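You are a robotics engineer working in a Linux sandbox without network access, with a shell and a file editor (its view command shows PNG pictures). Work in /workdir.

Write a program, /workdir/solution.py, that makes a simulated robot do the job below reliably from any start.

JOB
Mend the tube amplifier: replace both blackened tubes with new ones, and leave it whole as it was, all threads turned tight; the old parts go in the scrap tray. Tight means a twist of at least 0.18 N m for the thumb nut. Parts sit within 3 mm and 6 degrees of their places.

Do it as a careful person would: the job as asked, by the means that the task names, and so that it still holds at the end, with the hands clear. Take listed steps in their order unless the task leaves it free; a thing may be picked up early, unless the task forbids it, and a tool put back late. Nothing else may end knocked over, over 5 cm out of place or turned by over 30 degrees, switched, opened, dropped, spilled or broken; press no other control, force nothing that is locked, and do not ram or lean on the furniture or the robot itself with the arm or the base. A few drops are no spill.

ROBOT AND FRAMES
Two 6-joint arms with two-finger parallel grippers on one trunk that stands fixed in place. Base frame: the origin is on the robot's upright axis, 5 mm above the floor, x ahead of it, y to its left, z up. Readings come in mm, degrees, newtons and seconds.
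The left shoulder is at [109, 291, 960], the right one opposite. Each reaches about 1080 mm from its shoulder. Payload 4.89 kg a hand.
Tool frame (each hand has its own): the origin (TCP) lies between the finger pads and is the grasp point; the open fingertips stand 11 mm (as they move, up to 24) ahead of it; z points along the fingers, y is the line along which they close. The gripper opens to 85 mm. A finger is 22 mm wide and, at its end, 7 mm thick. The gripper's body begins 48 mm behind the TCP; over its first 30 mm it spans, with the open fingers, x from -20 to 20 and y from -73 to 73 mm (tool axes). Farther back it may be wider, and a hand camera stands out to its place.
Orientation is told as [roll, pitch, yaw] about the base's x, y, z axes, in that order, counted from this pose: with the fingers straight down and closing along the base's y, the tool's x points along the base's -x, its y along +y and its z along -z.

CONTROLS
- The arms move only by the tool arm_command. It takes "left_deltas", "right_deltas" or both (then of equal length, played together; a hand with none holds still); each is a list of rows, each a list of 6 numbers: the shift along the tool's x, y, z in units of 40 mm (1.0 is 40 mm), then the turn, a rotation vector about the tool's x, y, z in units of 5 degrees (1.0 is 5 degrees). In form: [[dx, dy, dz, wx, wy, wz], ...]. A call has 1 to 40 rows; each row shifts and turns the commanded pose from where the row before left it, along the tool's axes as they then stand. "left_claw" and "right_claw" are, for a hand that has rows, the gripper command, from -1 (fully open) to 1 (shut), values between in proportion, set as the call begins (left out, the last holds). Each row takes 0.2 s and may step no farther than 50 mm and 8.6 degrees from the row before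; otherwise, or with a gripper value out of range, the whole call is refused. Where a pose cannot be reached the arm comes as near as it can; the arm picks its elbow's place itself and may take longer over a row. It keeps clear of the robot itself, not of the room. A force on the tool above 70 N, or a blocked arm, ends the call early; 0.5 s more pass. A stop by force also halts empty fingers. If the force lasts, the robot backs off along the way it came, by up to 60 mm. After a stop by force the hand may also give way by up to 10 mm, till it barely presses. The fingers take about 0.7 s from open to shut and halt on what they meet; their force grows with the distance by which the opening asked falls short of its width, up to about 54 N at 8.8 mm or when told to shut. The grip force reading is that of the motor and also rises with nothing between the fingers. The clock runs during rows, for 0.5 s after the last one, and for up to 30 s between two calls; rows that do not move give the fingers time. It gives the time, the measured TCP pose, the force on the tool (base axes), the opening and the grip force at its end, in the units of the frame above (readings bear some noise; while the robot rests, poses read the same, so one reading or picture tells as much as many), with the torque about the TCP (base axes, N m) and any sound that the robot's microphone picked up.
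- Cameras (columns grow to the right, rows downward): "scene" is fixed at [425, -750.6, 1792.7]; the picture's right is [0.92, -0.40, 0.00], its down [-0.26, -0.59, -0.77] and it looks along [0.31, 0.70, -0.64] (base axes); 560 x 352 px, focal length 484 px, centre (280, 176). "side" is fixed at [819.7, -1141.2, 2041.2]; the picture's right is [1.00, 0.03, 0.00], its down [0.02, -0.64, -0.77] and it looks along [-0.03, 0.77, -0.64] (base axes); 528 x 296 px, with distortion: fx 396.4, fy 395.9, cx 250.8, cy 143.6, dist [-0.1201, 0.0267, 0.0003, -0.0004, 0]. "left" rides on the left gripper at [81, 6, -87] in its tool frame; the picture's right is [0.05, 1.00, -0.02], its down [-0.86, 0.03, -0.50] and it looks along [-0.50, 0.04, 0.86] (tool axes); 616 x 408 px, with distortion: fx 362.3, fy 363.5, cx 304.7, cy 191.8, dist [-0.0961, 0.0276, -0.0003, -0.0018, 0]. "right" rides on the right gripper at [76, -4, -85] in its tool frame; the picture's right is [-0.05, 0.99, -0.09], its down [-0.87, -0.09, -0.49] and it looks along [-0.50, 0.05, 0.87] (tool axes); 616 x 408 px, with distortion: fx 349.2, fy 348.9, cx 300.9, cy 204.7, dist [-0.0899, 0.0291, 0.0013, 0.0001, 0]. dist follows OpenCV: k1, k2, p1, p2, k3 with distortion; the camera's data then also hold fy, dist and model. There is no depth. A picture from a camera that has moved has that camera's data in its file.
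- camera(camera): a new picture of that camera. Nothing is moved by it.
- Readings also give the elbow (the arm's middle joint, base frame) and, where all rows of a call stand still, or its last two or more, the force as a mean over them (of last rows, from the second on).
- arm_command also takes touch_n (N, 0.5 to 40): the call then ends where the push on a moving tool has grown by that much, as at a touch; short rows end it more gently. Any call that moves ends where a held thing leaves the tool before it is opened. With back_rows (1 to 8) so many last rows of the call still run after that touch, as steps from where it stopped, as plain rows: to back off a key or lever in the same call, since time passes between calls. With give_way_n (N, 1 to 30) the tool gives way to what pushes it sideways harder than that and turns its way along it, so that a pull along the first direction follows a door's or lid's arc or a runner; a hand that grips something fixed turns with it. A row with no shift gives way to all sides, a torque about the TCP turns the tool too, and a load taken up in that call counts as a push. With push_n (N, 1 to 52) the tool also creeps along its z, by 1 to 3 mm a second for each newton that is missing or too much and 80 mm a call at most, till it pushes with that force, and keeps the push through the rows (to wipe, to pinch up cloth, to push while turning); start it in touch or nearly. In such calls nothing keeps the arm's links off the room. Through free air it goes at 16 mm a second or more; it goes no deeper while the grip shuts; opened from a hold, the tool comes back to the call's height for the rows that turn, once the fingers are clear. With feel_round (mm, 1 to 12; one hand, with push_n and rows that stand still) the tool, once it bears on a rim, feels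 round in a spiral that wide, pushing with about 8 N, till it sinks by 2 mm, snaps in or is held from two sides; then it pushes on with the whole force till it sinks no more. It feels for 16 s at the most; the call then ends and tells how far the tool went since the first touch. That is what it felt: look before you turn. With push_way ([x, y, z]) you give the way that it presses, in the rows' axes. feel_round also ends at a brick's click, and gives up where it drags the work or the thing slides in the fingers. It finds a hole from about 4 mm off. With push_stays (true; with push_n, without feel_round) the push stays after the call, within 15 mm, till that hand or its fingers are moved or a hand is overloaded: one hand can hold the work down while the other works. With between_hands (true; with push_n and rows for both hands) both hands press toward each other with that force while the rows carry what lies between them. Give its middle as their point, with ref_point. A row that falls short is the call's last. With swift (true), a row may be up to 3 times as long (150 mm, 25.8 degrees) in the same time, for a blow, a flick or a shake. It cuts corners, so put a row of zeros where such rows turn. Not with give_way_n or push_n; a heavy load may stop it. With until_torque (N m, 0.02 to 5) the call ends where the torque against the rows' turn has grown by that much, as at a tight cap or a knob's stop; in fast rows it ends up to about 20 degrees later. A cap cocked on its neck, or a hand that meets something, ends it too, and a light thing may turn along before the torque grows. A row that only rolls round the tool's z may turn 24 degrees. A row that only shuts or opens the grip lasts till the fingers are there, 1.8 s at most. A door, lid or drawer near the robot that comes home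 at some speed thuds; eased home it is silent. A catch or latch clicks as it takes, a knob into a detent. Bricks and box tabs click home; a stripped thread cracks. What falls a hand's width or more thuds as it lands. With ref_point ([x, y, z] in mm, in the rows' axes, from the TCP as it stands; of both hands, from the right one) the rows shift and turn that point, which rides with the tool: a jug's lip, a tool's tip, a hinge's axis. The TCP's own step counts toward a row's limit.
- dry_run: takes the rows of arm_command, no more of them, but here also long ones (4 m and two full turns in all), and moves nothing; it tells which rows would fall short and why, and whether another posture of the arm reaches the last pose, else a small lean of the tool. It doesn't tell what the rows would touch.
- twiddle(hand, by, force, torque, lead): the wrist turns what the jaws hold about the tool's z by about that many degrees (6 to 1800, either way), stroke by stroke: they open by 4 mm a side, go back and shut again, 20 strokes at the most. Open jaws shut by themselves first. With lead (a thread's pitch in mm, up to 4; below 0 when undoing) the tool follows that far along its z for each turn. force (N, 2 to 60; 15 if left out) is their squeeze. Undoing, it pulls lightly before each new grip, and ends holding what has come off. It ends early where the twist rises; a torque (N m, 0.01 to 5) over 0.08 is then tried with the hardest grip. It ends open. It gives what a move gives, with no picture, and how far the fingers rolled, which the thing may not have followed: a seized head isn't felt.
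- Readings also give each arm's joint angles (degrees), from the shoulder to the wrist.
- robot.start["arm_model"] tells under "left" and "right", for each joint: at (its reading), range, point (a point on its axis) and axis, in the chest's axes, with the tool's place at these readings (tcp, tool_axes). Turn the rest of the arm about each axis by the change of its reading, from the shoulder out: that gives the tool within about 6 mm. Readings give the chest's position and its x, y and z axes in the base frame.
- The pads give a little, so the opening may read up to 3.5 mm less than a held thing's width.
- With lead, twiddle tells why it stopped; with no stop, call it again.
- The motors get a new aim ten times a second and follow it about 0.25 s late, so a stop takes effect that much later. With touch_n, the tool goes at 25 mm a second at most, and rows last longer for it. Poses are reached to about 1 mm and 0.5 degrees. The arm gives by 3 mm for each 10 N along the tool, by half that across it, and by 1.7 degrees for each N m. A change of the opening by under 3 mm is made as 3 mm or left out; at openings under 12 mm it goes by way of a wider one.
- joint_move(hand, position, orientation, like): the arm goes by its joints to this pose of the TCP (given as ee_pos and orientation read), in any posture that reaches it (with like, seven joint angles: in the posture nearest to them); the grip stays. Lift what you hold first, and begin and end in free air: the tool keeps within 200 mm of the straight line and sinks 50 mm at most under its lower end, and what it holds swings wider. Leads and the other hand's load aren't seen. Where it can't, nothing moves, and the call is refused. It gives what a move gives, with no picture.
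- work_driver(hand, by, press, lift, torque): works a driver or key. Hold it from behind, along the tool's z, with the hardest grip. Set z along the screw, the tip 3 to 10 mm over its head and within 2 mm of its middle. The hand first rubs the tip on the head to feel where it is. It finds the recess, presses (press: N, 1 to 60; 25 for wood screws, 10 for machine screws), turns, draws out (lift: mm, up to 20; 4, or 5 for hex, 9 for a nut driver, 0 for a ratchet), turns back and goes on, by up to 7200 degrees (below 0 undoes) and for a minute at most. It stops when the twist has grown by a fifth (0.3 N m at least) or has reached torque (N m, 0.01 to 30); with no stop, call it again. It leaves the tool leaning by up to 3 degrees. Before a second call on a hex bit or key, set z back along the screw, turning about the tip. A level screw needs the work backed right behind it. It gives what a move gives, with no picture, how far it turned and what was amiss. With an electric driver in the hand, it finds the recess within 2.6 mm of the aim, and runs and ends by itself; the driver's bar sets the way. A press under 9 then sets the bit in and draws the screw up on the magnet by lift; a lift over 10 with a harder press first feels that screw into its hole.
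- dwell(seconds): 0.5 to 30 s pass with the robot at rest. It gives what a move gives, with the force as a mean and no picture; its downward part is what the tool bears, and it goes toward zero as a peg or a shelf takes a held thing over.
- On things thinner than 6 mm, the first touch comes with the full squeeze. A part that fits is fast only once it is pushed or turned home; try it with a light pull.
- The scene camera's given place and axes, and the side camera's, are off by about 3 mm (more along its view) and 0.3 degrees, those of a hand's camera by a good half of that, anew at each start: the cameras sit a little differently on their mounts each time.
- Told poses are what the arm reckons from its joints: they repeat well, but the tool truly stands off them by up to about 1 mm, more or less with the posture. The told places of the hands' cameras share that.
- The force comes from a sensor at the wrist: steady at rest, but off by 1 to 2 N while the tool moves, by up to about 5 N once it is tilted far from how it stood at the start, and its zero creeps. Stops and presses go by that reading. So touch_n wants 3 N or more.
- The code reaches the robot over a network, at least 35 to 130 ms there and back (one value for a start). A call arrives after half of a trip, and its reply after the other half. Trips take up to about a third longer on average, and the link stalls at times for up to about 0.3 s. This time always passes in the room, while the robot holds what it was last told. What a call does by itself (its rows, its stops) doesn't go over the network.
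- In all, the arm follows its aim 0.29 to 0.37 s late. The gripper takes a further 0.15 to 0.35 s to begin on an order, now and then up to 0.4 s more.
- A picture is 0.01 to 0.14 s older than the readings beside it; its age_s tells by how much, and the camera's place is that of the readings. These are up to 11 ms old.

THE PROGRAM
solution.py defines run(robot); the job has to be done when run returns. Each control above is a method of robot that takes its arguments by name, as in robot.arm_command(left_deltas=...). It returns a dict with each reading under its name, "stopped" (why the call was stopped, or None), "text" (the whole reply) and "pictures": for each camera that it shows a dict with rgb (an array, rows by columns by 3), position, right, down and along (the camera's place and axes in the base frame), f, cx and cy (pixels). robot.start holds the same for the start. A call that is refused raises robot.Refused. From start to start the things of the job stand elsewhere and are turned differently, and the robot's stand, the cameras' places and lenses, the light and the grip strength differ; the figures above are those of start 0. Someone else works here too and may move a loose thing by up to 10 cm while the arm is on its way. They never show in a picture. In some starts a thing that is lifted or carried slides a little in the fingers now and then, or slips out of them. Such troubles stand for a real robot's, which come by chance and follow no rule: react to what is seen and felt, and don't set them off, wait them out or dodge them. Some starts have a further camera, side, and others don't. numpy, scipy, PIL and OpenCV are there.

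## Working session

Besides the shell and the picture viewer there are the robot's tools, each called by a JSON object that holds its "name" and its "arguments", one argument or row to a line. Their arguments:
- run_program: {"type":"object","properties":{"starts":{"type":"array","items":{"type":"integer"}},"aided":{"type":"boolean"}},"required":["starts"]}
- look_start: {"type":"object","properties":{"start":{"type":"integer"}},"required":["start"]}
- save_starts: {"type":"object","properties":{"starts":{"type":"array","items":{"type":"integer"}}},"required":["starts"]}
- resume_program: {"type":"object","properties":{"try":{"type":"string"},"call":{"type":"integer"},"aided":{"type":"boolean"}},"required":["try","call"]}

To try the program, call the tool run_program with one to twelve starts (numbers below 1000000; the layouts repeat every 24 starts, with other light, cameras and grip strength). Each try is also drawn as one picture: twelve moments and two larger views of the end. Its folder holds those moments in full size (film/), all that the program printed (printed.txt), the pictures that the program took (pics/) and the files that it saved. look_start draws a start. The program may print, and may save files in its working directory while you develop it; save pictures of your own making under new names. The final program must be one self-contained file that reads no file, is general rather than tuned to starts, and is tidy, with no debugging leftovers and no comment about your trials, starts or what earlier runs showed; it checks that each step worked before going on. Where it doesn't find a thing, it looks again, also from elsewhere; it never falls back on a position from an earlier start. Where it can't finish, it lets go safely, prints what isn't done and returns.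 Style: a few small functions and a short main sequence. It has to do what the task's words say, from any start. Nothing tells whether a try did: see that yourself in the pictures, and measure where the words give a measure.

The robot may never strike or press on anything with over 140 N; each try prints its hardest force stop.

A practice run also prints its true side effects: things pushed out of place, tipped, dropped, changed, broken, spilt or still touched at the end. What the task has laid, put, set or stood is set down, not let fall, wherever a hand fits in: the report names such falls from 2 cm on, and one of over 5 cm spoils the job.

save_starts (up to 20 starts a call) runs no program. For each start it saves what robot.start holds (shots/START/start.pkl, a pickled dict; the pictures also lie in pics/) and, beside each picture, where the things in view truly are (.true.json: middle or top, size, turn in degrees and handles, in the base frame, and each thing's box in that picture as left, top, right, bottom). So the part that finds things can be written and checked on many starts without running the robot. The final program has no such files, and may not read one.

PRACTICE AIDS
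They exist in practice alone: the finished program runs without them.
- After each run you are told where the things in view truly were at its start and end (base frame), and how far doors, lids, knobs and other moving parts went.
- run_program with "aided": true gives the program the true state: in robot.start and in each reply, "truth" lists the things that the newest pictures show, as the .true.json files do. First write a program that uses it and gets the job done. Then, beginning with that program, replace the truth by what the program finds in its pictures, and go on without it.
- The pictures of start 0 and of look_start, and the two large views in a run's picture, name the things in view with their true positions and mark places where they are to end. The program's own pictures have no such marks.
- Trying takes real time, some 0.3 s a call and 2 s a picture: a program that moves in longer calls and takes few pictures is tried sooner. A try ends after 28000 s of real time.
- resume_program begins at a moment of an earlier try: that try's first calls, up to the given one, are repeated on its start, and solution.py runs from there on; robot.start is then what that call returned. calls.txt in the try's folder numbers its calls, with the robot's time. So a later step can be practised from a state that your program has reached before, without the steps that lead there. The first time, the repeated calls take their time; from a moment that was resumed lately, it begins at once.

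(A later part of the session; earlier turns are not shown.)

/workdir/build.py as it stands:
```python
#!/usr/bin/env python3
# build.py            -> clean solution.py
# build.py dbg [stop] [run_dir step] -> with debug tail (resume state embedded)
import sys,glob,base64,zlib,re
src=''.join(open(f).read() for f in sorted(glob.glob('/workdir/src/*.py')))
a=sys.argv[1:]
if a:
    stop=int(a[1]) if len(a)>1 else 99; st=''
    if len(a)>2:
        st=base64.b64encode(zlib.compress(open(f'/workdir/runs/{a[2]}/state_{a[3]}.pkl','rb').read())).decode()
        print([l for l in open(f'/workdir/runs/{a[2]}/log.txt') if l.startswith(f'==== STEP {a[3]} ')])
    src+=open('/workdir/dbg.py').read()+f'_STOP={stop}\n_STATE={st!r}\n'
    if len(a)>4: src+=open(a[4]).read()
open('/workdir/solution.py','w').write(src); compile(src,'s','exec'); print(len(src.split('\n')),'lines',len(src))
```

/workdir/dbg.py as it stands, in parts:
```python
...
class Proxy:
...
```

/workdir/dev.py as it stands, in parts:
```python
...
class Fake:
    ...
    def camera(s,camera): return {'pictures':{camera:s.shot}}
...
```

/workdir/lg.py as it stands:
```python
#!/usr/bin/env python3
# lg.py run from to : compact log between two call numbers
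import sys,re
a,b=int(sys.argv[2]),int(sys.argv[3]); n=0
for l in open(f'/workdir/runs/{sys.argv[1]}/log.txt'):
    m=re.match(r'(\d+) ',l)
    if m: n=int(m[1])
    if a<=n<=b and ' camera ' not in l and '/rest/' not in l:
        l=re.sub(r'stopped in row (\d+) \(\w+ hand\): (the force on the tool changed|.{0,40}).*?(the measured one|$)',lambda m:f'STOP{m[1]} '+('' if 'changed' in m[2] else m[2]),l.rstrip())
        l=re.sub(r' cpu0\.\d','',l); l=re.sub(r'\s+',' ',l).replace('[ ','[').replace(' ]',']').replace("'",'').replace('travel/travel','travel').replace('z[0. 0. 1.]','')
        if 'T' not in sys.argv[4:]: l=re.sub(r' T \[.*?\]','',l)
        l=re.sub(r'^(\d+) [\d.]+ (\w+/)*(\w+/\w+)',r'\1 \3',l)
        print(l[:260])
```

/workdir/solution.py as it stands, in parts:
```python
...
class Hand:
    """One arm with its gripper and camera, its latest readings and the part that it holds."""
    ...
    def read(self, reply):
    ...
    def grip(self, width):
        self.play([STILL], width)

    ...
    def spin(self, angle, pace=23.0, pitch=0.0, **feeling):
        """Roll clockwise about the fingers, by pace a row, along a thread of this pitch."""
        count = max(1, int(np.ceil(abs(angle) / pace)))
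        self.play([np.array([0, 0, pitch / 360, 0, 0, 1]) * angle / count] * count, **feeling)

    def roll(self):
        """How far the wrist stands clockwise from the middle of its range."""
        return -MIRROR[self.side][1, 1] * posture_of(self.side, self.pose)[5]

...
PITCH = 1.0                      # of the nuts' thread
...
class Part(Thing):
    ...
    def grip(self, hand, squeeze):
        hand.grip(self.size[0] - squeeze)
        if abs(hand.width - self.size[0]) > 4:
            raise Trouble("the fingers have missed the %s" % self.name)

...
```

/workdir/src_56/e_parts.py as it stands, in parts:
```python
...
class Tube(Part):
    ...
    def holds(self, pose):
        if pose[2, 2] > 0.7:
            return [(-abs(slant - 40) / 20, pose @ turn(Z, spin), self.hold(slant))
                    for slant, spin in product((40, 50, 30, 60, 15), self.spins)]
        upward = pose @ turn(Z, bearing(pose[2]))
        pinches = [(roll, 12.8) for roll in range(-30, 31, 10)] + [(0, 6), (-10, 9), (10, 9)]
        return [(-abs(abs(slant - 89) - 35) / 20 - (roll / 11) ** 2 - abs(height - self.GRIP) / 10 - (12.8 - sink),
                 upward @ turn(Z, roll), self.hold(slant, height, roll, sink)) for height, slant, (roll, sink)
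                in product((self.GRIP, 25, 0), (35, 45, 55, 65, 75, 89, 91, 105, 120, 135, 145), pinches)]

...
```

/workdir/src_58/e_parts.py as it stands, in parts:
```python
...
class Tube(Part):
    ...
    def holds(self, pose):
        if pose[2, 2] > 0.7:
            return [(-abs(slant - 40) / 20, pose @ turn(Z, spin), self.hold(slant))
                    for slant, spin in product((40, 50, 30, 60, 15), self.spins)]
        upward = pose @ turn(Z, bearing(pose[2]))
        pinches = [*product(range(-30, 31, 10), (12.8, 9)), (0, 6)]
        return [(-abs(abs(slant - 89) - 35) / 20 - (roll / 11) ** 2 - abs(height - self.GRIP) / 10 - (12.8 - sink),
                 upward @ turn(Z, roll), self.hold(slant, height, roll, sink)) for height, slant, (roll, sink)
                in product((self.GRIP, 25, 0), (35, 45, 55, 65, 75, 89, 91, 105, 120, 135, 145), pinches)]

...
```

```bash
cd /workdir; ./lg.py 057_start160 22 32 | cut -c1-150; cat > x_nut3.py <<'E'
def run(robot):
    robot = Proxy(robot)
    start = dict(robot.dwell(seconds=0.5)); start['pictures'] = {'left': robot.camera(camera='left')['pictures']['left']}
    robot.start = start; h = Hand(robot, 'left')
    def true(tag):
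        t = robot.camera(camera='left').get('truth'); t = t if isinstance(t, list) else sum(t.values(), [])
        o = [(o['yaw'], o['centre'][2]) for o in t if 'nut' in o['name'] and abs(o['centre'][1] - h.pose[1, 3]) < 20]
        _print(tag, *o, 'w %.1f' % h.width, h.heard, end='; '); h.heard = ''

    def stroke(step, squeeze=8, count=9):
        h.grip(35); h.spin(h.roll() % 45 - 45 - h.roll()); h.grip(25.6 - squeeze); tw = []
        for i in range(count):
            h.spin(step, pitch=PITCH); tw.append(int(100 * h.twist))
        true('%d' % step); _print(*tw)

    true('start')
    for s in [-5] * 4 + [5] * 7 + [-5] * 6 + [5] * 3: stroke(s)
E
./build.py dbg && cat x_nut3.py >> solution.py
```

```text
22 approach/travel l 15 W37.8 -> [850.3 214.8 1016.] [0.3 0.3 -3.1] F [0.5 -0.3 0.5] w 38.4 g 0.1
 refit thumb nut 0.57 [851.7 215.4 917.7] y176.8 z[0. -0. -1.]
 refit thumb nut 0.92 [850.4 215.5 930.6] y-7.2 
 plan thumb nut -3.5 left slant 0 take [0. -0. -2.1] put [0. -0. -17.1] at [799.1 466. 771.8] y86.8 
24 grasp/travel l 3 W37.8 -> [849.8 215.8 978.] [-0.2 -0.2 -7.2] F [-0.1 -1. 0.4] w 38.4 g 0.1
25 grasp/lower l 24 {touch_n: 4} -> [850.8 216.3 939.3] [0.1 0.1 -7.2] F [0.4 -0.8 1.] w 38.4 g 0.3 STOP15 
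26 settle/move l 2 -> [850.6 214.9 941.4] [0.1 0.1 -7.2] F [0.4 -0.8 0.1] w 38.4 g 0.1
27 settle/move l 2 -> [850.1 215.8 942.4] [-0.2 -0.2 -7.2] F [0. -0.8 0.5] w 38.4 g 0.0
28 settle/move l 2 -> [850.2 215.6 941.6] [0.1 0.1 -7.2] F [-0.5 -0.6 0.1] w 38.4 g 0.1
29 grip/grip l 1 W18.8 -> [850.2 215.7 941.7] [0.1 0.1 -7.3] F [-0.1 -1.2 -0.1] w 26.9 g 56.7
30 regrip/grip l 1 W34.8 -> [850.2 215.7 941.8] [0.1 0.1 -7.3] F [0.2 0. -0.6] w 35.4 g 0.0
31 regrip/spin l 7 -> [850.2 215.8 941.7] [0. -0.1 -165.1] F [0. -0.9 0.] w 35.4 g 0.1
32 grip/grip l 1 W10.8 -> [850.2 215.6 941.8] [0. -0.1 -164.7] F [-0.2 -1.6 0.1] w 25.2 g 57.7
1790 lines 87634
```

{"name": "resume_program", "arguments": {
  "try": "057_start160",
  "call": 32,
  "aided": true
}}

```text
start 160: the program ran to its end; ended at 322 s after 263 calls; force stops 0; side effects: wj thumb is still touched; picture: runs/059_start160/film.png
truly, at the start (base frame, mm): tube cage middle [848.0, 155.0, 864.0], turned -93.0 degrees; red-based tube middle [875.0, 1.0, 774.0], turned 143.0 degrees; red-based tube middle [878.0, -95.0, 774.0], turned -115.0 degrees; thumb nut middle [851.0, 216.0, 924.0], turned -93.0 degrees; thumb nut middle [844.0, 93.0, 924.0], turned -93.0 degrees; blackened tube middle [849.0, 181.0, 856.0], turned -93.0 degrees; blackened tube middle [846.0, 128.0, 856.0], turned -93.0 degrees; scrap tray top [722.0, -39.0, 762.0], turned 51.0 degrees
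truly, at the end (base frame, mm): tube cage middle [848.0, 155.0, 864.0], turned -93.0 degrees; red-based tube middle [876.0, 3.0, 774.0], turned 63.0 degrees; red-based tube middle [876.0, -94.0, 774.0], turned 167.0 degrees; thumb nut middle [851.0, 216.0, 924.0], turned -8.0 degrees; thumb nut middle [844.0, 93.0, 924.0], turned -93.0 degrees; blackened tube middle [849.0, 181.0, 856.0], turned -93.0 degrees; blackened tube middle [846.0, 128.0, 856.0], turned -93.0 degrees; scrap tray top [722.0, -39.0, 762.0], turned 51.0 degrees; amplifier chassis middle [844.0, 195.0, 844.0], turned -93.0 degrees; repair board middle [815.0, 186.0, 761.0], turned -101.0 degrees; scrap tray middle [722.0, -39.0, 773.0], turned 51.0 degrees; teal band t-shirt middle [680.0, -430.0, 781.0], its own corners (two of the hem, then the upper outer ends) [[601.0, -419.0, 751.0], [674.0, -425.0, 751.0], [709.0, -537.0, 751.0], [641.0, -344.0, 751.0]], the middle of its top edge [757.0, -469.0, 755.0], 20% lying open; amplifier leaflet middle [1225.0, 10.0, 882.0], turned -104.0 degrees
start (-94.0, 924.0) w 25.2 ; -5 (-52.0, 924.0) w 24.8 ; -14 -5 -4 -2 -1 -3 -2 -1 -1
-5 (-7.0, 924.0) w 24.8 ; -2 -3 -2 -1 -3 -2 -3 -2 -3
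-5 (38.0, 924.0) w 24.8 ; -1 -2 -1 0 -2 -2 -2 1 -2
-5 (83.0, 925.0) w 24.8 ; -5 -1 -1 -1 -2 -2 -4 -2 -2
5 (38.0, 924.0) w 24.8 ; 2 3 0 1 1 1 1 1 1
5 (-7.0, 924.0) w 24.8 ; 3 2 2 0 1 0 -1 0 4
5 (-52.0, 924.0) w 24.8 ; 2 2 1 2 1 0 1 3 0
5 (-97.0, 924.0) w 24.8 ; 1 0 2 1 2 0 9 10 23
5 (-130.0, 924.0) w 25.8 ; 31 39 53 51 32 71 77 72 66
5 (-133.0, 924.0) w 25.8 ; 55 44 18 19 4 -15 34 77 68
5 (-135.0, 924.0) w 25.5 ; 56 47 36 12 11 -4 4 52 76
-5 (-101.0, 924.0) w 25.2 ; -3 -26 -69 -57 -54 -48 -38 -30 -23
-5 (-55.0, 924.0) w 24.8 ; -16 -11 -6 -4 -2 -3 -1 0 -1
-5 (-8.0, 924.0) w 24.8 ; 0 -2 -2 -2 -2 -4 0 -2 -2
-5 (37.0, 924.0) w 24.8 ; -1 -2 -1 -3 0 -2 0 1 -1
-5 (82.0, 925.0) w 24.8 ; -2 -2 -2 -1 0 -2 0 -2 0
-5 (127.0, 925.0) w 24.8 ; -1 -1 -2 1 -2 0 0 -2 0
5 (82.0, 925.0) w 24.8 ; 1 0 1 2 2 0 1 0 2
5 (37.0, 924.0) w 24.8 ; 3 -1 1 1 4 0 -1 2 1
5 (-8.0, 924.0) w 24.8 ; 2 1 2 2 2 1 2 1 0
```

```bash
cd /workdir && python3 - <<'E'
p='src/e_parts.py'; s=open(p).read()
s=s.replace("[*product(range(-30, 31, 10), (12.8, 9)), (0, 6)]","[(roll, 12.8) for roll in range(-30, 31, 10)] + [(0, 6), (-10, 9), (10, 9)]"); open(p,'w').write(s)
E
./lg.py 057_start182 305 317 | grep -E "plan|grip|lower" | cut -c1-170
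./build.py && awk 'length>120' solution.py | wc -l; cp -r src src_60
```

```text
 plan new tube ()
 plan new tube -19.7 left slant 120 take [22.7 -35.1 76.4] put [0.5 -30. 91.] at [690.4 -16.1 769.3] y74.7 z[-0.26 -0.96 0.]
 plan new tube ()
 plan new tube -21.9 left slant 120 take [21.8 -35.9 75.] put [-0.8 -30. 88.5] at [690.4 -16.1 769.3] y74.7 z[-0.26 -0.96 0.]
312 grasp/lower l 24 {touch_n: 4} -> [1089.1 365.9 790.1] [-40. 23.1 70.] F [0.7 0.4 1.5] w 38.0 g 0.0 STOP24 the arm was blocked (forearm on somethin
316 grip/grip l 1 W22.4 -> [1085.5 365.2 791.9] [-37.5 24.4 70.5] F [0.8 0.6 1.4] w 22.8 g 0.0
317 recover/grip l 1 W26.8 -> [1085.5 365.2 791.9] [-37.5 24.4 70.5] F [0.9 1. 1.3] w 26.8 g 0.0
1707 lines 82441
0
```

{"name": "run_program", "arguments": {
  "starts": [191,192,193,194,196,197,198,201,202,203,204,205]
}}

```text
start 191: the program ran to its end; ended at 1213 s after 626 calls; force stops 0; side effects: none; picture: runs/060_start191/film.png
truly, at the start (base frame, mm): tube cage middle [794.0, 222.0, 840.0], turned -93.0 degrees; red-based tube middle [980.0, 83.0, 746.0], turned -150.0 degrees; red-based tube middle [933.0, -33.0, 746.0], turned 6.0 degrees; thumb nut middle [797.0, 281.0, 898.0], turned -28.0 degrees; thumb nut middle [791.0, 164.0, 897.0], turned -93.0 degrees; blackened tube middle [795.0, 248.0, 833.0], turned -93.0 degrees; blackened tube middle [793.0, 197.0, 833.0], turned -93.0 degrees; scrap tray top [700.0, 49.0, 744.0], turned 175.0 degrees
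truly, at the end (base frame, mm): tube cage middle [797.0, 223.0, 840.0], turned -93.0 degrees; red-based tube middle [795.0, 197.0, 833.0], turned -109.0 degrees; red-based tube middle [797.0, 248.0, 833.0], turned 113.0 degrees; thumb nut middle [799.0, 281.0, 897.0], turned -45.0 degrees; thumb nut middle [793.0, 164.0, 897.0], turned 179.0 degrees; blackened tube middle [727.0, 46.0, 759.0], turned 16.0 degrees; blackened tube middle [680.0, 51.0, 759.0], turned -15.0 degrees; scrap tray top [702.0, 49.0, 744.0], turned 175.0 degrees
The amplifier is mended.

start 192: the program ran to its end; ended at 1451 s after 725 calls; force stops 0; side effects: none; picture: runs/060_start192/film.png
truly, at the start (base frame, mm): tube cage middle [843.0, 258.0, 846.0], turned -73.0 degrees; red-based tube middle [838.0, 67.0, 787.0], turned -53.0 degrees; red-based tube middle [931.0, -25.0, 759.0], turned -101.0 degrees; thumb nut middle [826.0, 316.0, 905.0], turned -73.0 degrees; thumb nut middle [860.0, 200.0, 906.0], turned -165.0 degrees; blackened tube middle [836.0, 283.0, 839.0], turned -73.0 degrees; blackened tube middle [851.0, 233.0, 839.0], turned -73.0 degrees; scrap tray top [743.0, 63.0, 748.0], turned 93.0 degrees
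truly, at the end (base frame, mm): tube retainer middle [844.0, 262.0, 888.0], turned -73.0 degrees; tube cage middle [845.0, 261.0, 846.0], turned -74.0 degrees; red-based tube middle [837.0, 287.0, 839.0], turned 30.0 degrees; red-based tube middle [852.0, 237.0, 839.0], turned -89.0 degrees; thumb nut middle [827.0, 319.0, 905.0], turned -37.0 degrees; thumb nut middle [862.0, 204.0, 905.0], turned -50.0 degrees; blackened tube middle [741.0, 86.0, 763.0], turned 79.0 degrees; blackened tube middle [744.0, 34.0, 763.0], turned -92.0 degrees; scrap tray top [744.0, 63.0, 748.0], turned 93.0 degrees
The amplifier is mended.

start 193: the program ran to its end; ended at 1356 s after 679 calls; force stops 0; side effects: none; picture: runs/060_start193/film.png
truly, at the start (base frame, mm): tube cage middle [771.0, 392.0, 846.0], turned -102.0 degrees; red-based tube middle [891.0, 345.0, 761.0], turned -104.0 degrees; red-based tube middle [883.0, 18.0, 753.0], turned 99.0 degrees; thumb nut middle [784.0, 449.0, 905.0], turned -57.0 degrees; thumb nut middle [758.0, 335.0, 905.0], turned -27.0 degrees; blackened tube middle [776.0, 417.0, 839.0], turned -102.0 degrees; blackened tube middle [765.0, 367.0, 839.0], turned -102.0 degrees; scrap tray top [713.0, 212.0, 750.0], turned -103.0 degrees
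truly, at the end (base frame, mm): tube cage middle [774.0, 392.0, 846.0], turned -103.0 degrees; red-based tube middle [768.0, 368.0, 839.0], turned -104.0 degrees; red-based tube middle [779.0, 417.0, 839.0], turned 59.0 degrees; thumb nut middle [786.0, 449.0, 903.0], turned -173.0 degrees; thumb nut middle [760.0, 335.0, 903.0], turned -121.0 degrees; blackened tube middle [710.0, 195.0, 765.0], turned -108.0 degrees; blackened tube middle [723.0, 245.0, 765.0], turned -65.0 degrees; scrap tray top [715.0, 213.0, 750.0], turned -103.0 degrees
Trying anew, as stopped in row 7 (left hand): the held thing left the tool; the commanded pose is now the measured one
Trying anew, as stopped in row 5 (left hand): the held thing left the tool; the commanded pose is now the measured one
The amplifier is mended.

start 194: the program ran to its end; ended at 1401 s after 706 calls; force stops 0; side effects: none; picture: runs/060_start194/film.png
truly, at the start (base frame, mm): tube cage middle [855.0, 86.0, 844.0], turned -113.0 degrees; red-based tube middle [1022.0, -90.0, 752.0], turned 179.0 degrees; red-based tube middle [924.0, -142.0, 760.0], turned 97.0 degrees; thumb nut middle [878.0, 139.0, 901.0], turned -162.0 degrees; thumb nut middle [832.0, 33.0, 901.0], turned -112.0 degrees; blackened tube middle [865.0, 109.0, 837.0], turned -113.0 degrees; blackened tube middle [845.0, 63.0, 837.0], turned -113.0 degrees; scrap tray top [767.0, -170.0, 749.0], turned -126.0 degrees; scrap tray middle [767.0, -170.0, 760.0], turned -126.0 degrees
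truly, at the end (base frame, mm): tube cage middle [857.0, 85.0, 844.0], turned -113.0 degrees; red-based tube middle [847.0, 63.0, 837.0], turned 42.0 degrees; red-based tube middle [867.0, 109.0, 837.0], turned 40.0 degrees; thumb nut middle [880.0, 139.0, 901.0], turned 118.0 degrees; thumb nut middle [834.0, 33.0, 901.0], turned 164.0 degrees; blackened tube middle [750.0, -192.0, 764.0], turned -123.0 degrees; blackened tube middle [782.0, -147.0, 764.0], turned 44.0 degrees; scrap tray top [768.0, -170.0, 749.0], turned -126.0 degrees
Trying anew, as stopped in row 18 (left hand): the held thing left the tool; the commanded pose is now the measured one
Trying anew, as stopped in row 10 (left hand): the held thing left the tool; the commanded pose is now the measured one
The amplifier is mended.

start 196: the program ran to its end; ended at 1659 s after 779 calls; force stops 1, the hardest at 79 N; side effects: none; picture: runs/060_start196/film.png
truly, at the start (base frame, mm): tube cage middle [870.0, 170.0, 852.0], turned -75.0 degrees; red-based tube middle [943.0, -53.0, 761.0], turned -177.0 degrees; red-based tube middle [928.0, -146.0, 761.0], turned -112.0 degrees; thumb nut middle [855.0, 230.0, 912.0], turned 122.0 degrees; thumb nut middle [886.0, 110.0, 912.0], turned -75.0 degrees; blackened tube middle [863.0, 196.0, 844.0], turned -75.0 degrees; blackened tube middle [877.0, 144.0, 844.0], turned -75.0 degrees; scrap tray top [773.0, -60.0, 749.0], turned -66.0 degrees; scrap tray middle [773.0, -60.0, 760.0], turned -66.0 degrees
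truly, at the end (base frame, mm): tube cage middle [876.0, 174.0, 851.0], turned -76.0 degrees; red-based tube middle [869.0, 201.0, 844.0], turned 151.0 degrees; red-based tube middle [883.0, 149.0, 844.0], turned -77.0 degrees; thumb nut middle [860.0, 235.0, 912.0], turned -87.0 degrees; thumb nut middle [892.0, 115.0, 912.0], turned -17.0 degrees; blackened tube middle [763.0, -32.0, 765.0], turned -71.0 degrees; blackened tube middle [782.0, -76.0, 765.0], turned -61.0 degrees; scrap tray top [776.0, -56.0, 749.0], turned -66.0 degrees
Trying anew, as the tube does not snap into its socket
Trying anew, as the tube does not find its socket
The amplifier is mended.

start 197: the program ran to its end; ended at 1375 s after 653 calls; force stops 0; side effects: none; picture: runs/060_start197/film.png
truly, at the start (base frame, mm): tube cage middle [759.0, 245.0, 854.0], turned -89.0 degrees; red-based tube middle [813.0, 127.0, 766.0], turned -157.0 degrees; red-based tube middle [797.0, -65.0, 757.0], turned -177.0 degrees; thumb nut middle [757.0, 306.0, 916.0], turned -143.0 degrees; thumb nut middle [760.0, 184.0, 915.0], turned -22.0 degrees; blackened tube middle [758.0, 272.0, 847.0], turned -89.0 degrees; blackened tube middle [759.0, 218.0, 847.0], turned -89.0 degrees; scrap tray top [692.0, 67.0, 754.0], turned -94.0 degrees; scrap tray middle [692.0, 67.0, 765.0], turned -94.0 degrees
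truly, at the end (base frame, mm): tube retainer middle [761.0, 245.0, 897.0], turned -89.0 degrees; tube cage middle [760.0, 246.0, 854.0], turned -89.0 degrees; red-based tube middle [761.0, 218.0, 847.0], turned -62.0 degrees; red-based tube middle [760.0, 272.0, 847.0], turned 91.0 degrees; thumb nut middle [759.0, 306.0, 914.0], turned -52.0 degrees; thumb nut middle [762.0, 184.0, 914.0], turned 67.0 degrees; blackened tube middle [695.0, 84.0, 770.0], turned -90.0 degrees; blackened tube middle [692.0, 46.0, 770.0], turned -85.0 degrees; scrap tray top [693.0, 67.0, 754.0], turned -94.0 degrees
Trying anew, as neither hand can get at the new tube
Trying anew, as neither hand can get at the new tube
Trying anew, as neither hand can get at the new tube
The amplifier is mended.

start 198: the program ran to its end; ended at 1373 s after 697 calls; force stops 0; side effects: none; picture: runs/060_start198/film.png
truly, at the start (base frame, mm): tube cage middle [706.0, 427.0, 851.0], turned -79.0 degrees; red-based tube middle [862.0, 295.0, 762.0], turned -4.0 degrees; red-based tube middle [831.0, 121.0, 760.0], turned -83.0 degrees; thumb nut middle [695.0, 486.0, 910.0], turned 131.0 degrees; thumb nut middle [717.0, 368.0, 911.0], turned 47.0 degrees; blackened tube middle [701.0, 452.0, 844.0], turned -79.0 degrees; blackened tube middle [711.0, 401.0, 844.0], turned -79.0 degrees; scrap tray top [674.0, 207.0, 753.0], turned 52.0 degrees; amplifier chassis middle [693.0, 464.0, 832.0], turned -79.0 degrees
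truly, at the end (base frame, mm): tube cage middle [707.0, 427.0, 851.0], turned -80.0 degrees; red-based tube middle [702.0, 453.0, 844.0], turned 83.0 degrees; red-based tube middle [711.0, 402.0, 844.0], turned -68.0 degrees; thumb nut middle [695.0, 486.0, 910.0], turned 8.0 degrees; thumb nut middle [718.0, 369.0, 910.0], turned -37.0 degrees; blackened tube middle [667.0, 193.0, 768.0], turned -108.0 degrees; blackened tube middle [688.0, 223.0, 768.0], turned 47.0 degrees; scrap tray top [675.0, 208.0, 753.0], turned 52.0 degrees; amplifier chassis middle [694.0, 465.0, 832.0], turned -79.0 degrees
Trying anew, as the fingers meet something on their way to the blackened tube
The amplifier is mended.

start 201: the program ran to its end; ended at 1365 s after 648 calls; force stops 0; side effects: none; picture: runs/060_start201/film.png
truly, at the start (base frame, mm): tube cage middle [768.0, 252.0, 845.0], turned -88.0 degrees; red-based tube middle [888.0, 48.0, 756.0], turned 14.0 degrees; red-based tube middle [804.0, -37.0, 755.0], turned -159.0 degrees; thumb nut middle [766.0, 312.0, 905.0], turned -110.0 degrees; thumb nut middle [771.0, 191.0, 904.0], turned -88.0 degrees; blackened tube middle [767.0, 278.0, 837.0], turned -88.0 degrees; blackened tube middle [769.0, 225.0, 837.0], turned -88.0 degrees; scrap tray top [711.0, 26.0, 745.0], turned 161.0 degrees; amplifier chassis middle [761.0, 290.0, 825.0], turned -88.0 degrees; repair board middle [745.0, 276.0, 744.0], turned -86.0 degrees
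truly, at the end (base frame, mm): tube retainer middle [770.0, 252.0, 887.0], turned -89.0 degrees; tube cage middle [771.0, 252.0, 844.0], turned -88.0 degrees; red-based tube middle [771.0, 225.0, 837.0], turned -89.0 degrees; red-based tube middle [769.0, 278.0, 837.0], turned -176.0 degrees; thumb nut middle [768.0, 312.0, 903.0], turned -114.0 degrees; thumb nut middle [772.0, 191.0, 903.0], turned -174.0 degrees; blackened tube middle [746.0, 12.0, 760.0], turned 164.0 degrees; blackened tube middle [702.0, 28.0, 760.0], turned -26.0 degrees; scrap tray top [720.0, 23.0, 745.0], turned 162.0 degrees
Trying anew, as the fingers have missed the cage
The amplifier is mended.

start 202: the program ran to its end; ended at 1307 s after 680 calls; force stops 0; side effects: none; picture: runs/060_start202/film.png
truly, at the start (base frame, mm): tube cage middle [908.0, 263.0, 858.0], turned -103.0 degrees; red-based tube middle [946.0, 70.0, 770.0], turned 64.0 degrees; red-based tube middle [787.0, -130.0, 761.0], turned -125.0 degrees; thumb nut middle [922.0, 321.0, 918.0], turned -43.0 degrees; thumb nut middle [894.0, 204.0, 917.0], turned 2.0 degrees; blackened tube middle [914.0, 288.0, 850.0], turned -103.0 degrees; blackened tube middle [902.0, 237.0, 850.0], turned -103.0 degrees; scrap tray top [762.0, 88.0, 759.0], turned 167.0 degrees
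truly, at the end (base frame, mm): tube retainer middle [907.0, 262.0, 900.0], turned -103.0 degrees; tube cage middle [907.0, 261.0, 858.0], turned -104.0 degrees; red-based tube middle [901.0, 236.0, 850.0], turned 164.0 degrees; red-based tube middle [914.0, 287.0, 850.0], turned 52.0 degrees; thumb nut middle [922.0, 321.0, 917.0], turned -36.0 degrees; thumb nut middle [893.0, 203.0, 917.0], turned -9.0 degrees; scrap tray top [762.0, 88.0, 759.0], turned 167.0 degrees; teal band t-shirt middle [712.0, -318.0, 777.0], its own corners (two of the hem, then the upper outer ends) [[634.0, -303.0, 747.0], [706.0, -312.0, 747.0], [735.0, -425.0, 747.0], [677.0, -230.0, 747.0]], the middle of its top edge [787.0, -360.0, 751.0], 20% lying open
The amplifier is mended.

start 203: the program ran to its end; ended at 1353 s after 707 calls; force stops 0; side effects: none; picture: runs/060_start203/film.png
truly, at the start (base frame, mm): tube cage middle [873.0, 80.0, 846.0], turned -94.0 degrees; red-based tube middle [838.0, -93.0, 789.0], turned -13.0 degrees; red-based tube middle [843.0, -220.0, 754.0], turned 175.0 degrees; thumb nut middle [877.0, 138.0, 903.0], turned 77.0 degrees; thumb nut middle [870.0, 23.0, 903.0], turned 143.0 degrees; blackened tube middle [875.0, 105.0, 839.0], turned -94.0 degrees; blackened tube middle [872.0, 55.0, 839.0], turned -94.0 degrees; scrap tray top [751.0, -98.0, 752.0], turned 80.0 degrees; scrap tray middle [751.0, -98.0, 763.0], turned 80.0 degrees
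truly, at the end (base frame, mm): tube cage middle [875.0, 82.0, 846.0], turned -94.0 degrees; red-based tube middle [876.0, 106.0, 839.0], turned 63.0 degrees; red-based tube middle [872.0, 56.0, 839.0], turned -110.0 degrees; thumb nut middle [878.0, 139.0, 902.0], turned -125.0 degrees; thumb nut middle [870.0, 24.0, 902.0], turned -12.0 degrees; blackened tube middle [754.0, -80.0, 766.0], turned 76.0 degrees; blackened tube middle [747.0, -123.0, 766.0], turned 75.0 degrees; scrap tray top [751.0, -97.0, 752.0], turned 80.0 degrees
The amplifier is mended.

start 204: the program ran to its end; ended at 1166 s after 566 calls; force stops 0; side effects: none; picture: runs/060_start204/film.png
truly, at the start (base frame, mm): tube cage middle [764.0, 325.0, 854.0], turned -89.0 degrees; red-based tube middle [890.0, 145.0, 764.0], turned -113.0 degrees; red-based tube middle [865.0, 46.0, 765.0], turned 95.0 degrees; thumb nut middle [763.0, 386.0, 914.0], turned 17.0 degrees; thumb nut middle [765.0, 264.0, 914.0], turned -89.0 degrees; blackened tube middle [764.0, 351.0, 846.0], turned -89.0 degrees; blackened tube middle [764.0, 298.0, 846.0], turned -89.0 degrees; scrap tray top [696.0, 122.0, 754.0], turned 68.0 degrees
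truly, at the end (base frame, mm): tube retainer middle [765.0, 325.0, 897.0], turned -90.0 degrees; tube cage middle [766.0, 326.0, 854.0], turned -89.0 degrees; red-based tube middle [765.0, 352.0, 846.0], turned -141.0 degrees; red-based tube middle [765.0, 299.0, 846.0], turned -85.0 degrees; thumb nut middle [764.0, 386.0, 914.0], turned -70.0 degrees; thumb nut middle [766.0, 264.0, 914.0], turned -149.0 degrees; blackened tube middle [690.0, 97.0, 769.0], turned 77.0 degrees; blackened tube middle [708.0, 144.0, 769.0], turned 59.0 degrees; scrap tray top [697.0, 122.0, 754.0], turned 68.0 degrees
The amplifier is mended.

start 205: the program ran to its end; ended at 1721 s after 918 calls; force stops 0; side effects: none; picture: runs/060_start205/film.png
truly, at the start (base frame, mm): tube cage middle [887.0, 158.0, 840.0], turned -93.0 degrees; red-based tube middle [832.0, 33.0, 756.0], turned -167.0 degrees; red-based tube middle [949.0, -64.0, 756.0], turned 126.0 degrees; thumb nut middle [890.0, 215.0, 896.0], turned 72.0 degrees; thumb nut middle [884.0, 100.0, 896.0], turned -93.0 degrees; blackened tube middle [888.0, 183.0, 832.0], turned -93.0 degrees; blackened tube middle [886.0, 133.0, 832.0], turned -93.0 degrees; scrap tray top [796.0, -72.0, 745.0], turned -170.0 degrees
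truly, at the end (base frame, mm): tube cage middle [887.0, 159.0, 840.0], turned -92.0 degrees; red-based tube middle [889.0, 184.0, 832.0], turned -163.0 degrees; red-based tube middle [886.0, 133.0, 832.0], turned -84.0 degrees; thumb nut middle [890.0, 216.0, 896.0], turned -98.0 degrees; thumb nut middle [884.0, 101.0, 896.0], turned -120.0 degrees; blackened tube middle [773.0, -80.0, 760.0], turned -99.0 degrees; blackened tube middle [808.0, -81.0, 760.0], turned 8.0 degrees; scrap tray top [796.0, -71.0, 745.0], turned -170.0 degrees
Trying anew, as the thumb nut jams over the cage
The amplifier is mended.
```

```bash
cd /workdir && ls runs/060_start202 runs/060_start202/film && ls runs/060_start202/pics | tail -20 && cat runs/060_start202/printed.txt | tail -30; wc -l solution.py; ls -la solution.py; ls runs | tail -15
```

```text
runs/060_start202:
calls.txt
film
film.png
pics
printed.txt
solution.py

runs/060_start202/film:
00_0s.png
01_53s.png
02_97s.png
03_142s.png
04_204s.png
05_285s.png
06_457s.png
07_633s.png
08_828s.png
09_971s.png
10_1133s.png
11_1307s.png
426_left.json
426_left.png
436_left.json
436_left.png
438_left.json
438_left.png
440_left.json
440_left.png
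442_left.json
442_left.png
452_left.json
452_left.png
608_left.json
608_left.png
610_left.json
610_left.png
612_left.json
612_left.png
621_left.json
621_left.png
The amplifier is mended.
1706 solution.py
-rw-r--r-- 1 agent agent 82441 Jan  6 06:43 solution.py
057_start188
058_start190
059_start160
060_start191
060_start192
060_start193
060_start194
060_start196
060_start197
060_start198
060_start201
060_start202
060_start203
060_start204
060_start205
```

View /workdir/runs/060_start202/film.png

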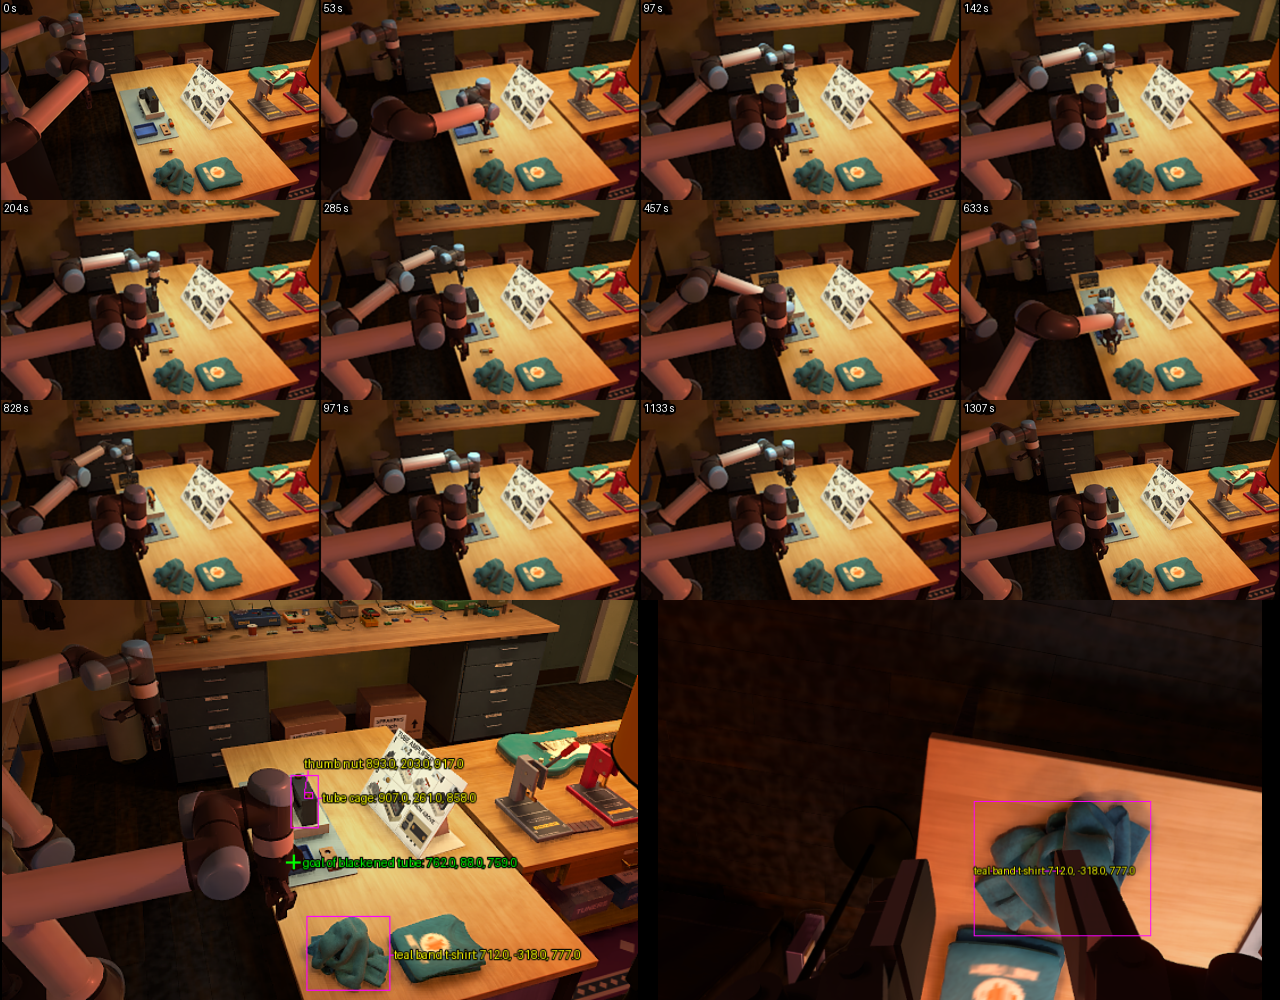

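```bash
cd /workdir && cmp solution.py runs/060_start202/solution.py && echo same; ls runs/060_start202/pics/*.png | tr '\n' ' '; cat vl.py; cat vp.py; cat lg.py; cat tw.py
```

```text
same
runs/060_start202/pics/000_left.png runs/060_start202/pics/000_right.png runs/060_start202/pics/000_scene.png runs/060_start202/pics/000_side.png runs/060_start202/pics/004_left.png runs/060_start202/pics/007_left.png runs/060_start202/pics/009_left.png runs/060_start202/pics/012_left.png runs/060_start202/pics/014_left.png runs/060_start202/pics/017_left.png runs/060_start202/pics/021_right.png runs/060_start202/pics/024_right.png runs/060_start202/pics/028_left.png runs/060_start202/pics/031_left.png runs/060_start202/pics/082_left.png runs/060_start202/pics/089_left.png runs/060_start202/pics/091_left.png runs/060_start202/pics/142_left.png runs/060_start202/pics/149_left.png runs/060_start202/pics/151_left.png runs/060_start202/pics/161_left.png runs/060_start202/pics/168_left.png runs/060_start202/pics/170_left.png runs/060_start202/pics/180_left.png runs/060_start202/pics/186_left.png runs/060_start202/pics/188_left.png runs/060_start202/pics/190_left.png runs/060_start202/pics/217_left.png runs/060_start202/pics/220_left.png runs/060_start202/pics/222_left.png runs/060_start202/pics/230_left.png runs/060_start202/pics/236_left.png runs/060_start202/pics/238_left.png runs/060_start202/pics/240_left.png runs/060_start202/pics/242_left.png runs/060_start202/pics/274_left.png runs/060_start202/pics/276_left.png runs/060_start202/pics/278_left.png runs/060_start202/pics/280_left.png runs/060_start202/pics/289_left.png runs/060_start202/pics/295_left.png runs/060_start202/pics/298_left.png runs/060_start202/pics/300_left.png runs/060_start202/pics/302_left.png runs/060_start202/pics/305_right.png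 runs/060_start202/pics/313_right.png runs/060_start202/pics/319_right.png runs/060_start202/pics/322_left.png runs/060_start202/pics/324_left.png runs/060_start202/pics/326_left.png runs/060_start202/pics/336_left.png runs/060_start202/pics/356_left.png runs/060_start202/pics/358_left.png runs/060_start202/pics/360_left.png runs/060_start202/pics/369_left.png runs/060_start202/pics/387_left.png runs/060_start202/pics/389_left.png runs/060_start202/pics/391_left.png runs/060_start202/pics/400_left.png runs/060_start202/pics/410_left.png runs/060_start202/pics/412_left.png runs/060_start202/pics/414_left.png runs/060_start202/pics/416_left.png runs/060_start202/pics/426_left.png runs/060_start202/pics/436_left.png runs/060_start202/pics/438_left.png runs/060_start202/pics/440_left.png runs/060_start202/pics/442_left.png runs/060_start202/pics/452_left.png runs/060_start202/pics/608_left.png runs/060_start202/pics/610_left.png runs/060_start202/pics/612_left.png runs/060_start202/pics/621_left.png #!/usr/bin/env python3
# vl.py run scale cols call... : pictures with believed outlines
from dev import *
k=float(sys.argv[2]); ims=[]
for n in sys.argv[4:]:
    run=sys.argv[1]
    if ':' in n: run,n=n.split(':')
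    p,st=look(run,int(n),False); im=canvas(p,k)
    for t in st['things']+[st['chassis']]:
        pose=st['pose']@inv(st['hold']) if t is st['part'] else t.pose
        e=rectangle(*t.size[:2]) if isinstance(t,Tray) else t.outline(at(inv(pose),at(p.pose)))
        dots(im,p,at(pose,e.mean(1)),(0,255,0) if t is st['part'] else (255,0,255),k,.7)
    ims.append(label(im,f'{run[4:]} {n}'))
tile(ims,int(sys.argv[3]),'v/a.png')
import sys; from dev import *
run,k,cols=sys.argv[1],float(sys.argv[2]),int(sys.argv[3]); ims=[]
for n in sys.argv[4:]:
    f=glob.glob(f'runs/{run}/pics/{int(n):03d}_*.png')[0]
    ims.append(label(cv2.resize(cv2.imread(f),None,fx=k,fy=k,interpolation=cv2.INTER_AREA),n))
tile(ims,cols,'v/a.png')
#!/usr/bin/env python3
# lg.py run from to : compact log between two call numbers
import sys,re
a,b=int(sys.argv[2]),int(sys.argv[3]); n=0
for l in open(f'/workdir/runs/{sys.argv[1]}/log.txt'):
    m=re.match(r'(\d+) ',l)
    if m: n=int(m[1])
    if a<=n<=b and ' camera ' not in l and '/rest/' not in l:
        l=re.sub(r'stopped in row (\d+) \(\w+ hand\): (the force on the tool changed|.{0,40}).*?(the measured one|$)',lambda m:f'STOP{m[1]} '+('' if 'changed' in m[2] else m[2]),l.rstrip())
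        l=re.sub(r' cpu0\.\d','',l); l=re.sub(r'\s+',' ',l).replace('[ ','[').replace(' ]',']').replace("'",'').replace('travel/travel','travel').replace('z[0. 0. 1.]','')
        if 'T' not in sys.argv[4:]: l=re.sub(r' T \[.*?\]','',l)
        l=re.sub(r'^(\d+) [\d.]+ (\w+/)*(\w+/\w+)',r'\1 \3',l)
        print(l[:260])
import re,sys,glob,numpy as np
for f in sorted(glob.glob(f'/workdir/runs/{sys.argv[1]}*/log.txt')):
    o=[];cur=None;g=''
    for l in open(f):
        if 'STEP' in l and 'mount thumb' in l: cur=[]; o.append(cur)
        if 'resistance/regrip' in l and 'spin' in l: cur.append([])
        elif 'resistance/spin' in l:
            cur[-1].append(int(100*float(re.search(r' T \[.*?, .*?, (.*?)\]',l)[1]))); g=re.search(r' g (\d+)',l)[1]
        elif 'fasten/spin' in l: cur.append('s' if 'stopped' in l else 'f')
    print(f.split('/')[-2][4:],'g'+g)
    for c in o: print('   ',''.join(s if isinstance(s,str) else str(s) for s in c).replace(',',''))
```

```bash
cd /workdir && python3 vp.py 060_start202 0.66 3 220 222 276 278 289 295 305 313 322 387 410 621; grep -n "" runs/060_start205/calls.txt | tail -5 | cut -c1-300; cat runs/060_start205/printed.txt; cat runs/060_start196/printed.txt; for s in 193 194 197 198 201; do echo == $s; cat runs/060_start$s/printed.txt; done
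```

```text
914:914 1713.0 s arm_command
915:915 1714.3 s arm_command
916:916 1715.7 s arm_command
917:917 1717.0 s arm_command
918:918 1720.8 s arm_command
Trying anew, as the thumb nut jams over the cage
The amplifier is mended.
Trying anew, as the tube does not snap into its socket
Trying anew, as the tube does not find its socket
The amplifier is mended.
== 193
Trying anew, as stopped in row 7 (left hand): the held thing left the tool; the commanded pose is now the measured one
Trying anew, as stopped in row 5 (left hand): the held thing left the tool; the commanded pose is now the measured one
The amplifier is mended.
== 194
Trying anew, as stopped in row 18 (left hand): the held thing left the tool; the commanded pose is now the measured one
Trying anew, as stopped in row 10 (left hand): the held thing left the tool; the commanded pose is now the measured one
The amplifier is mended.
== 197
Trying anew, as neither hand can get at the new tube
Trying anew, as neither hand can get at the new tube
Trying anew, as neither hand can get at the new tube
The amplifier is mended.
== 198
Trying anew, as the fingers meet something on their way to the blackened tube
The amplifier is mended.
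== 201
Trying anew, as the fingers have missed the cage
The amplifier is mended.
```

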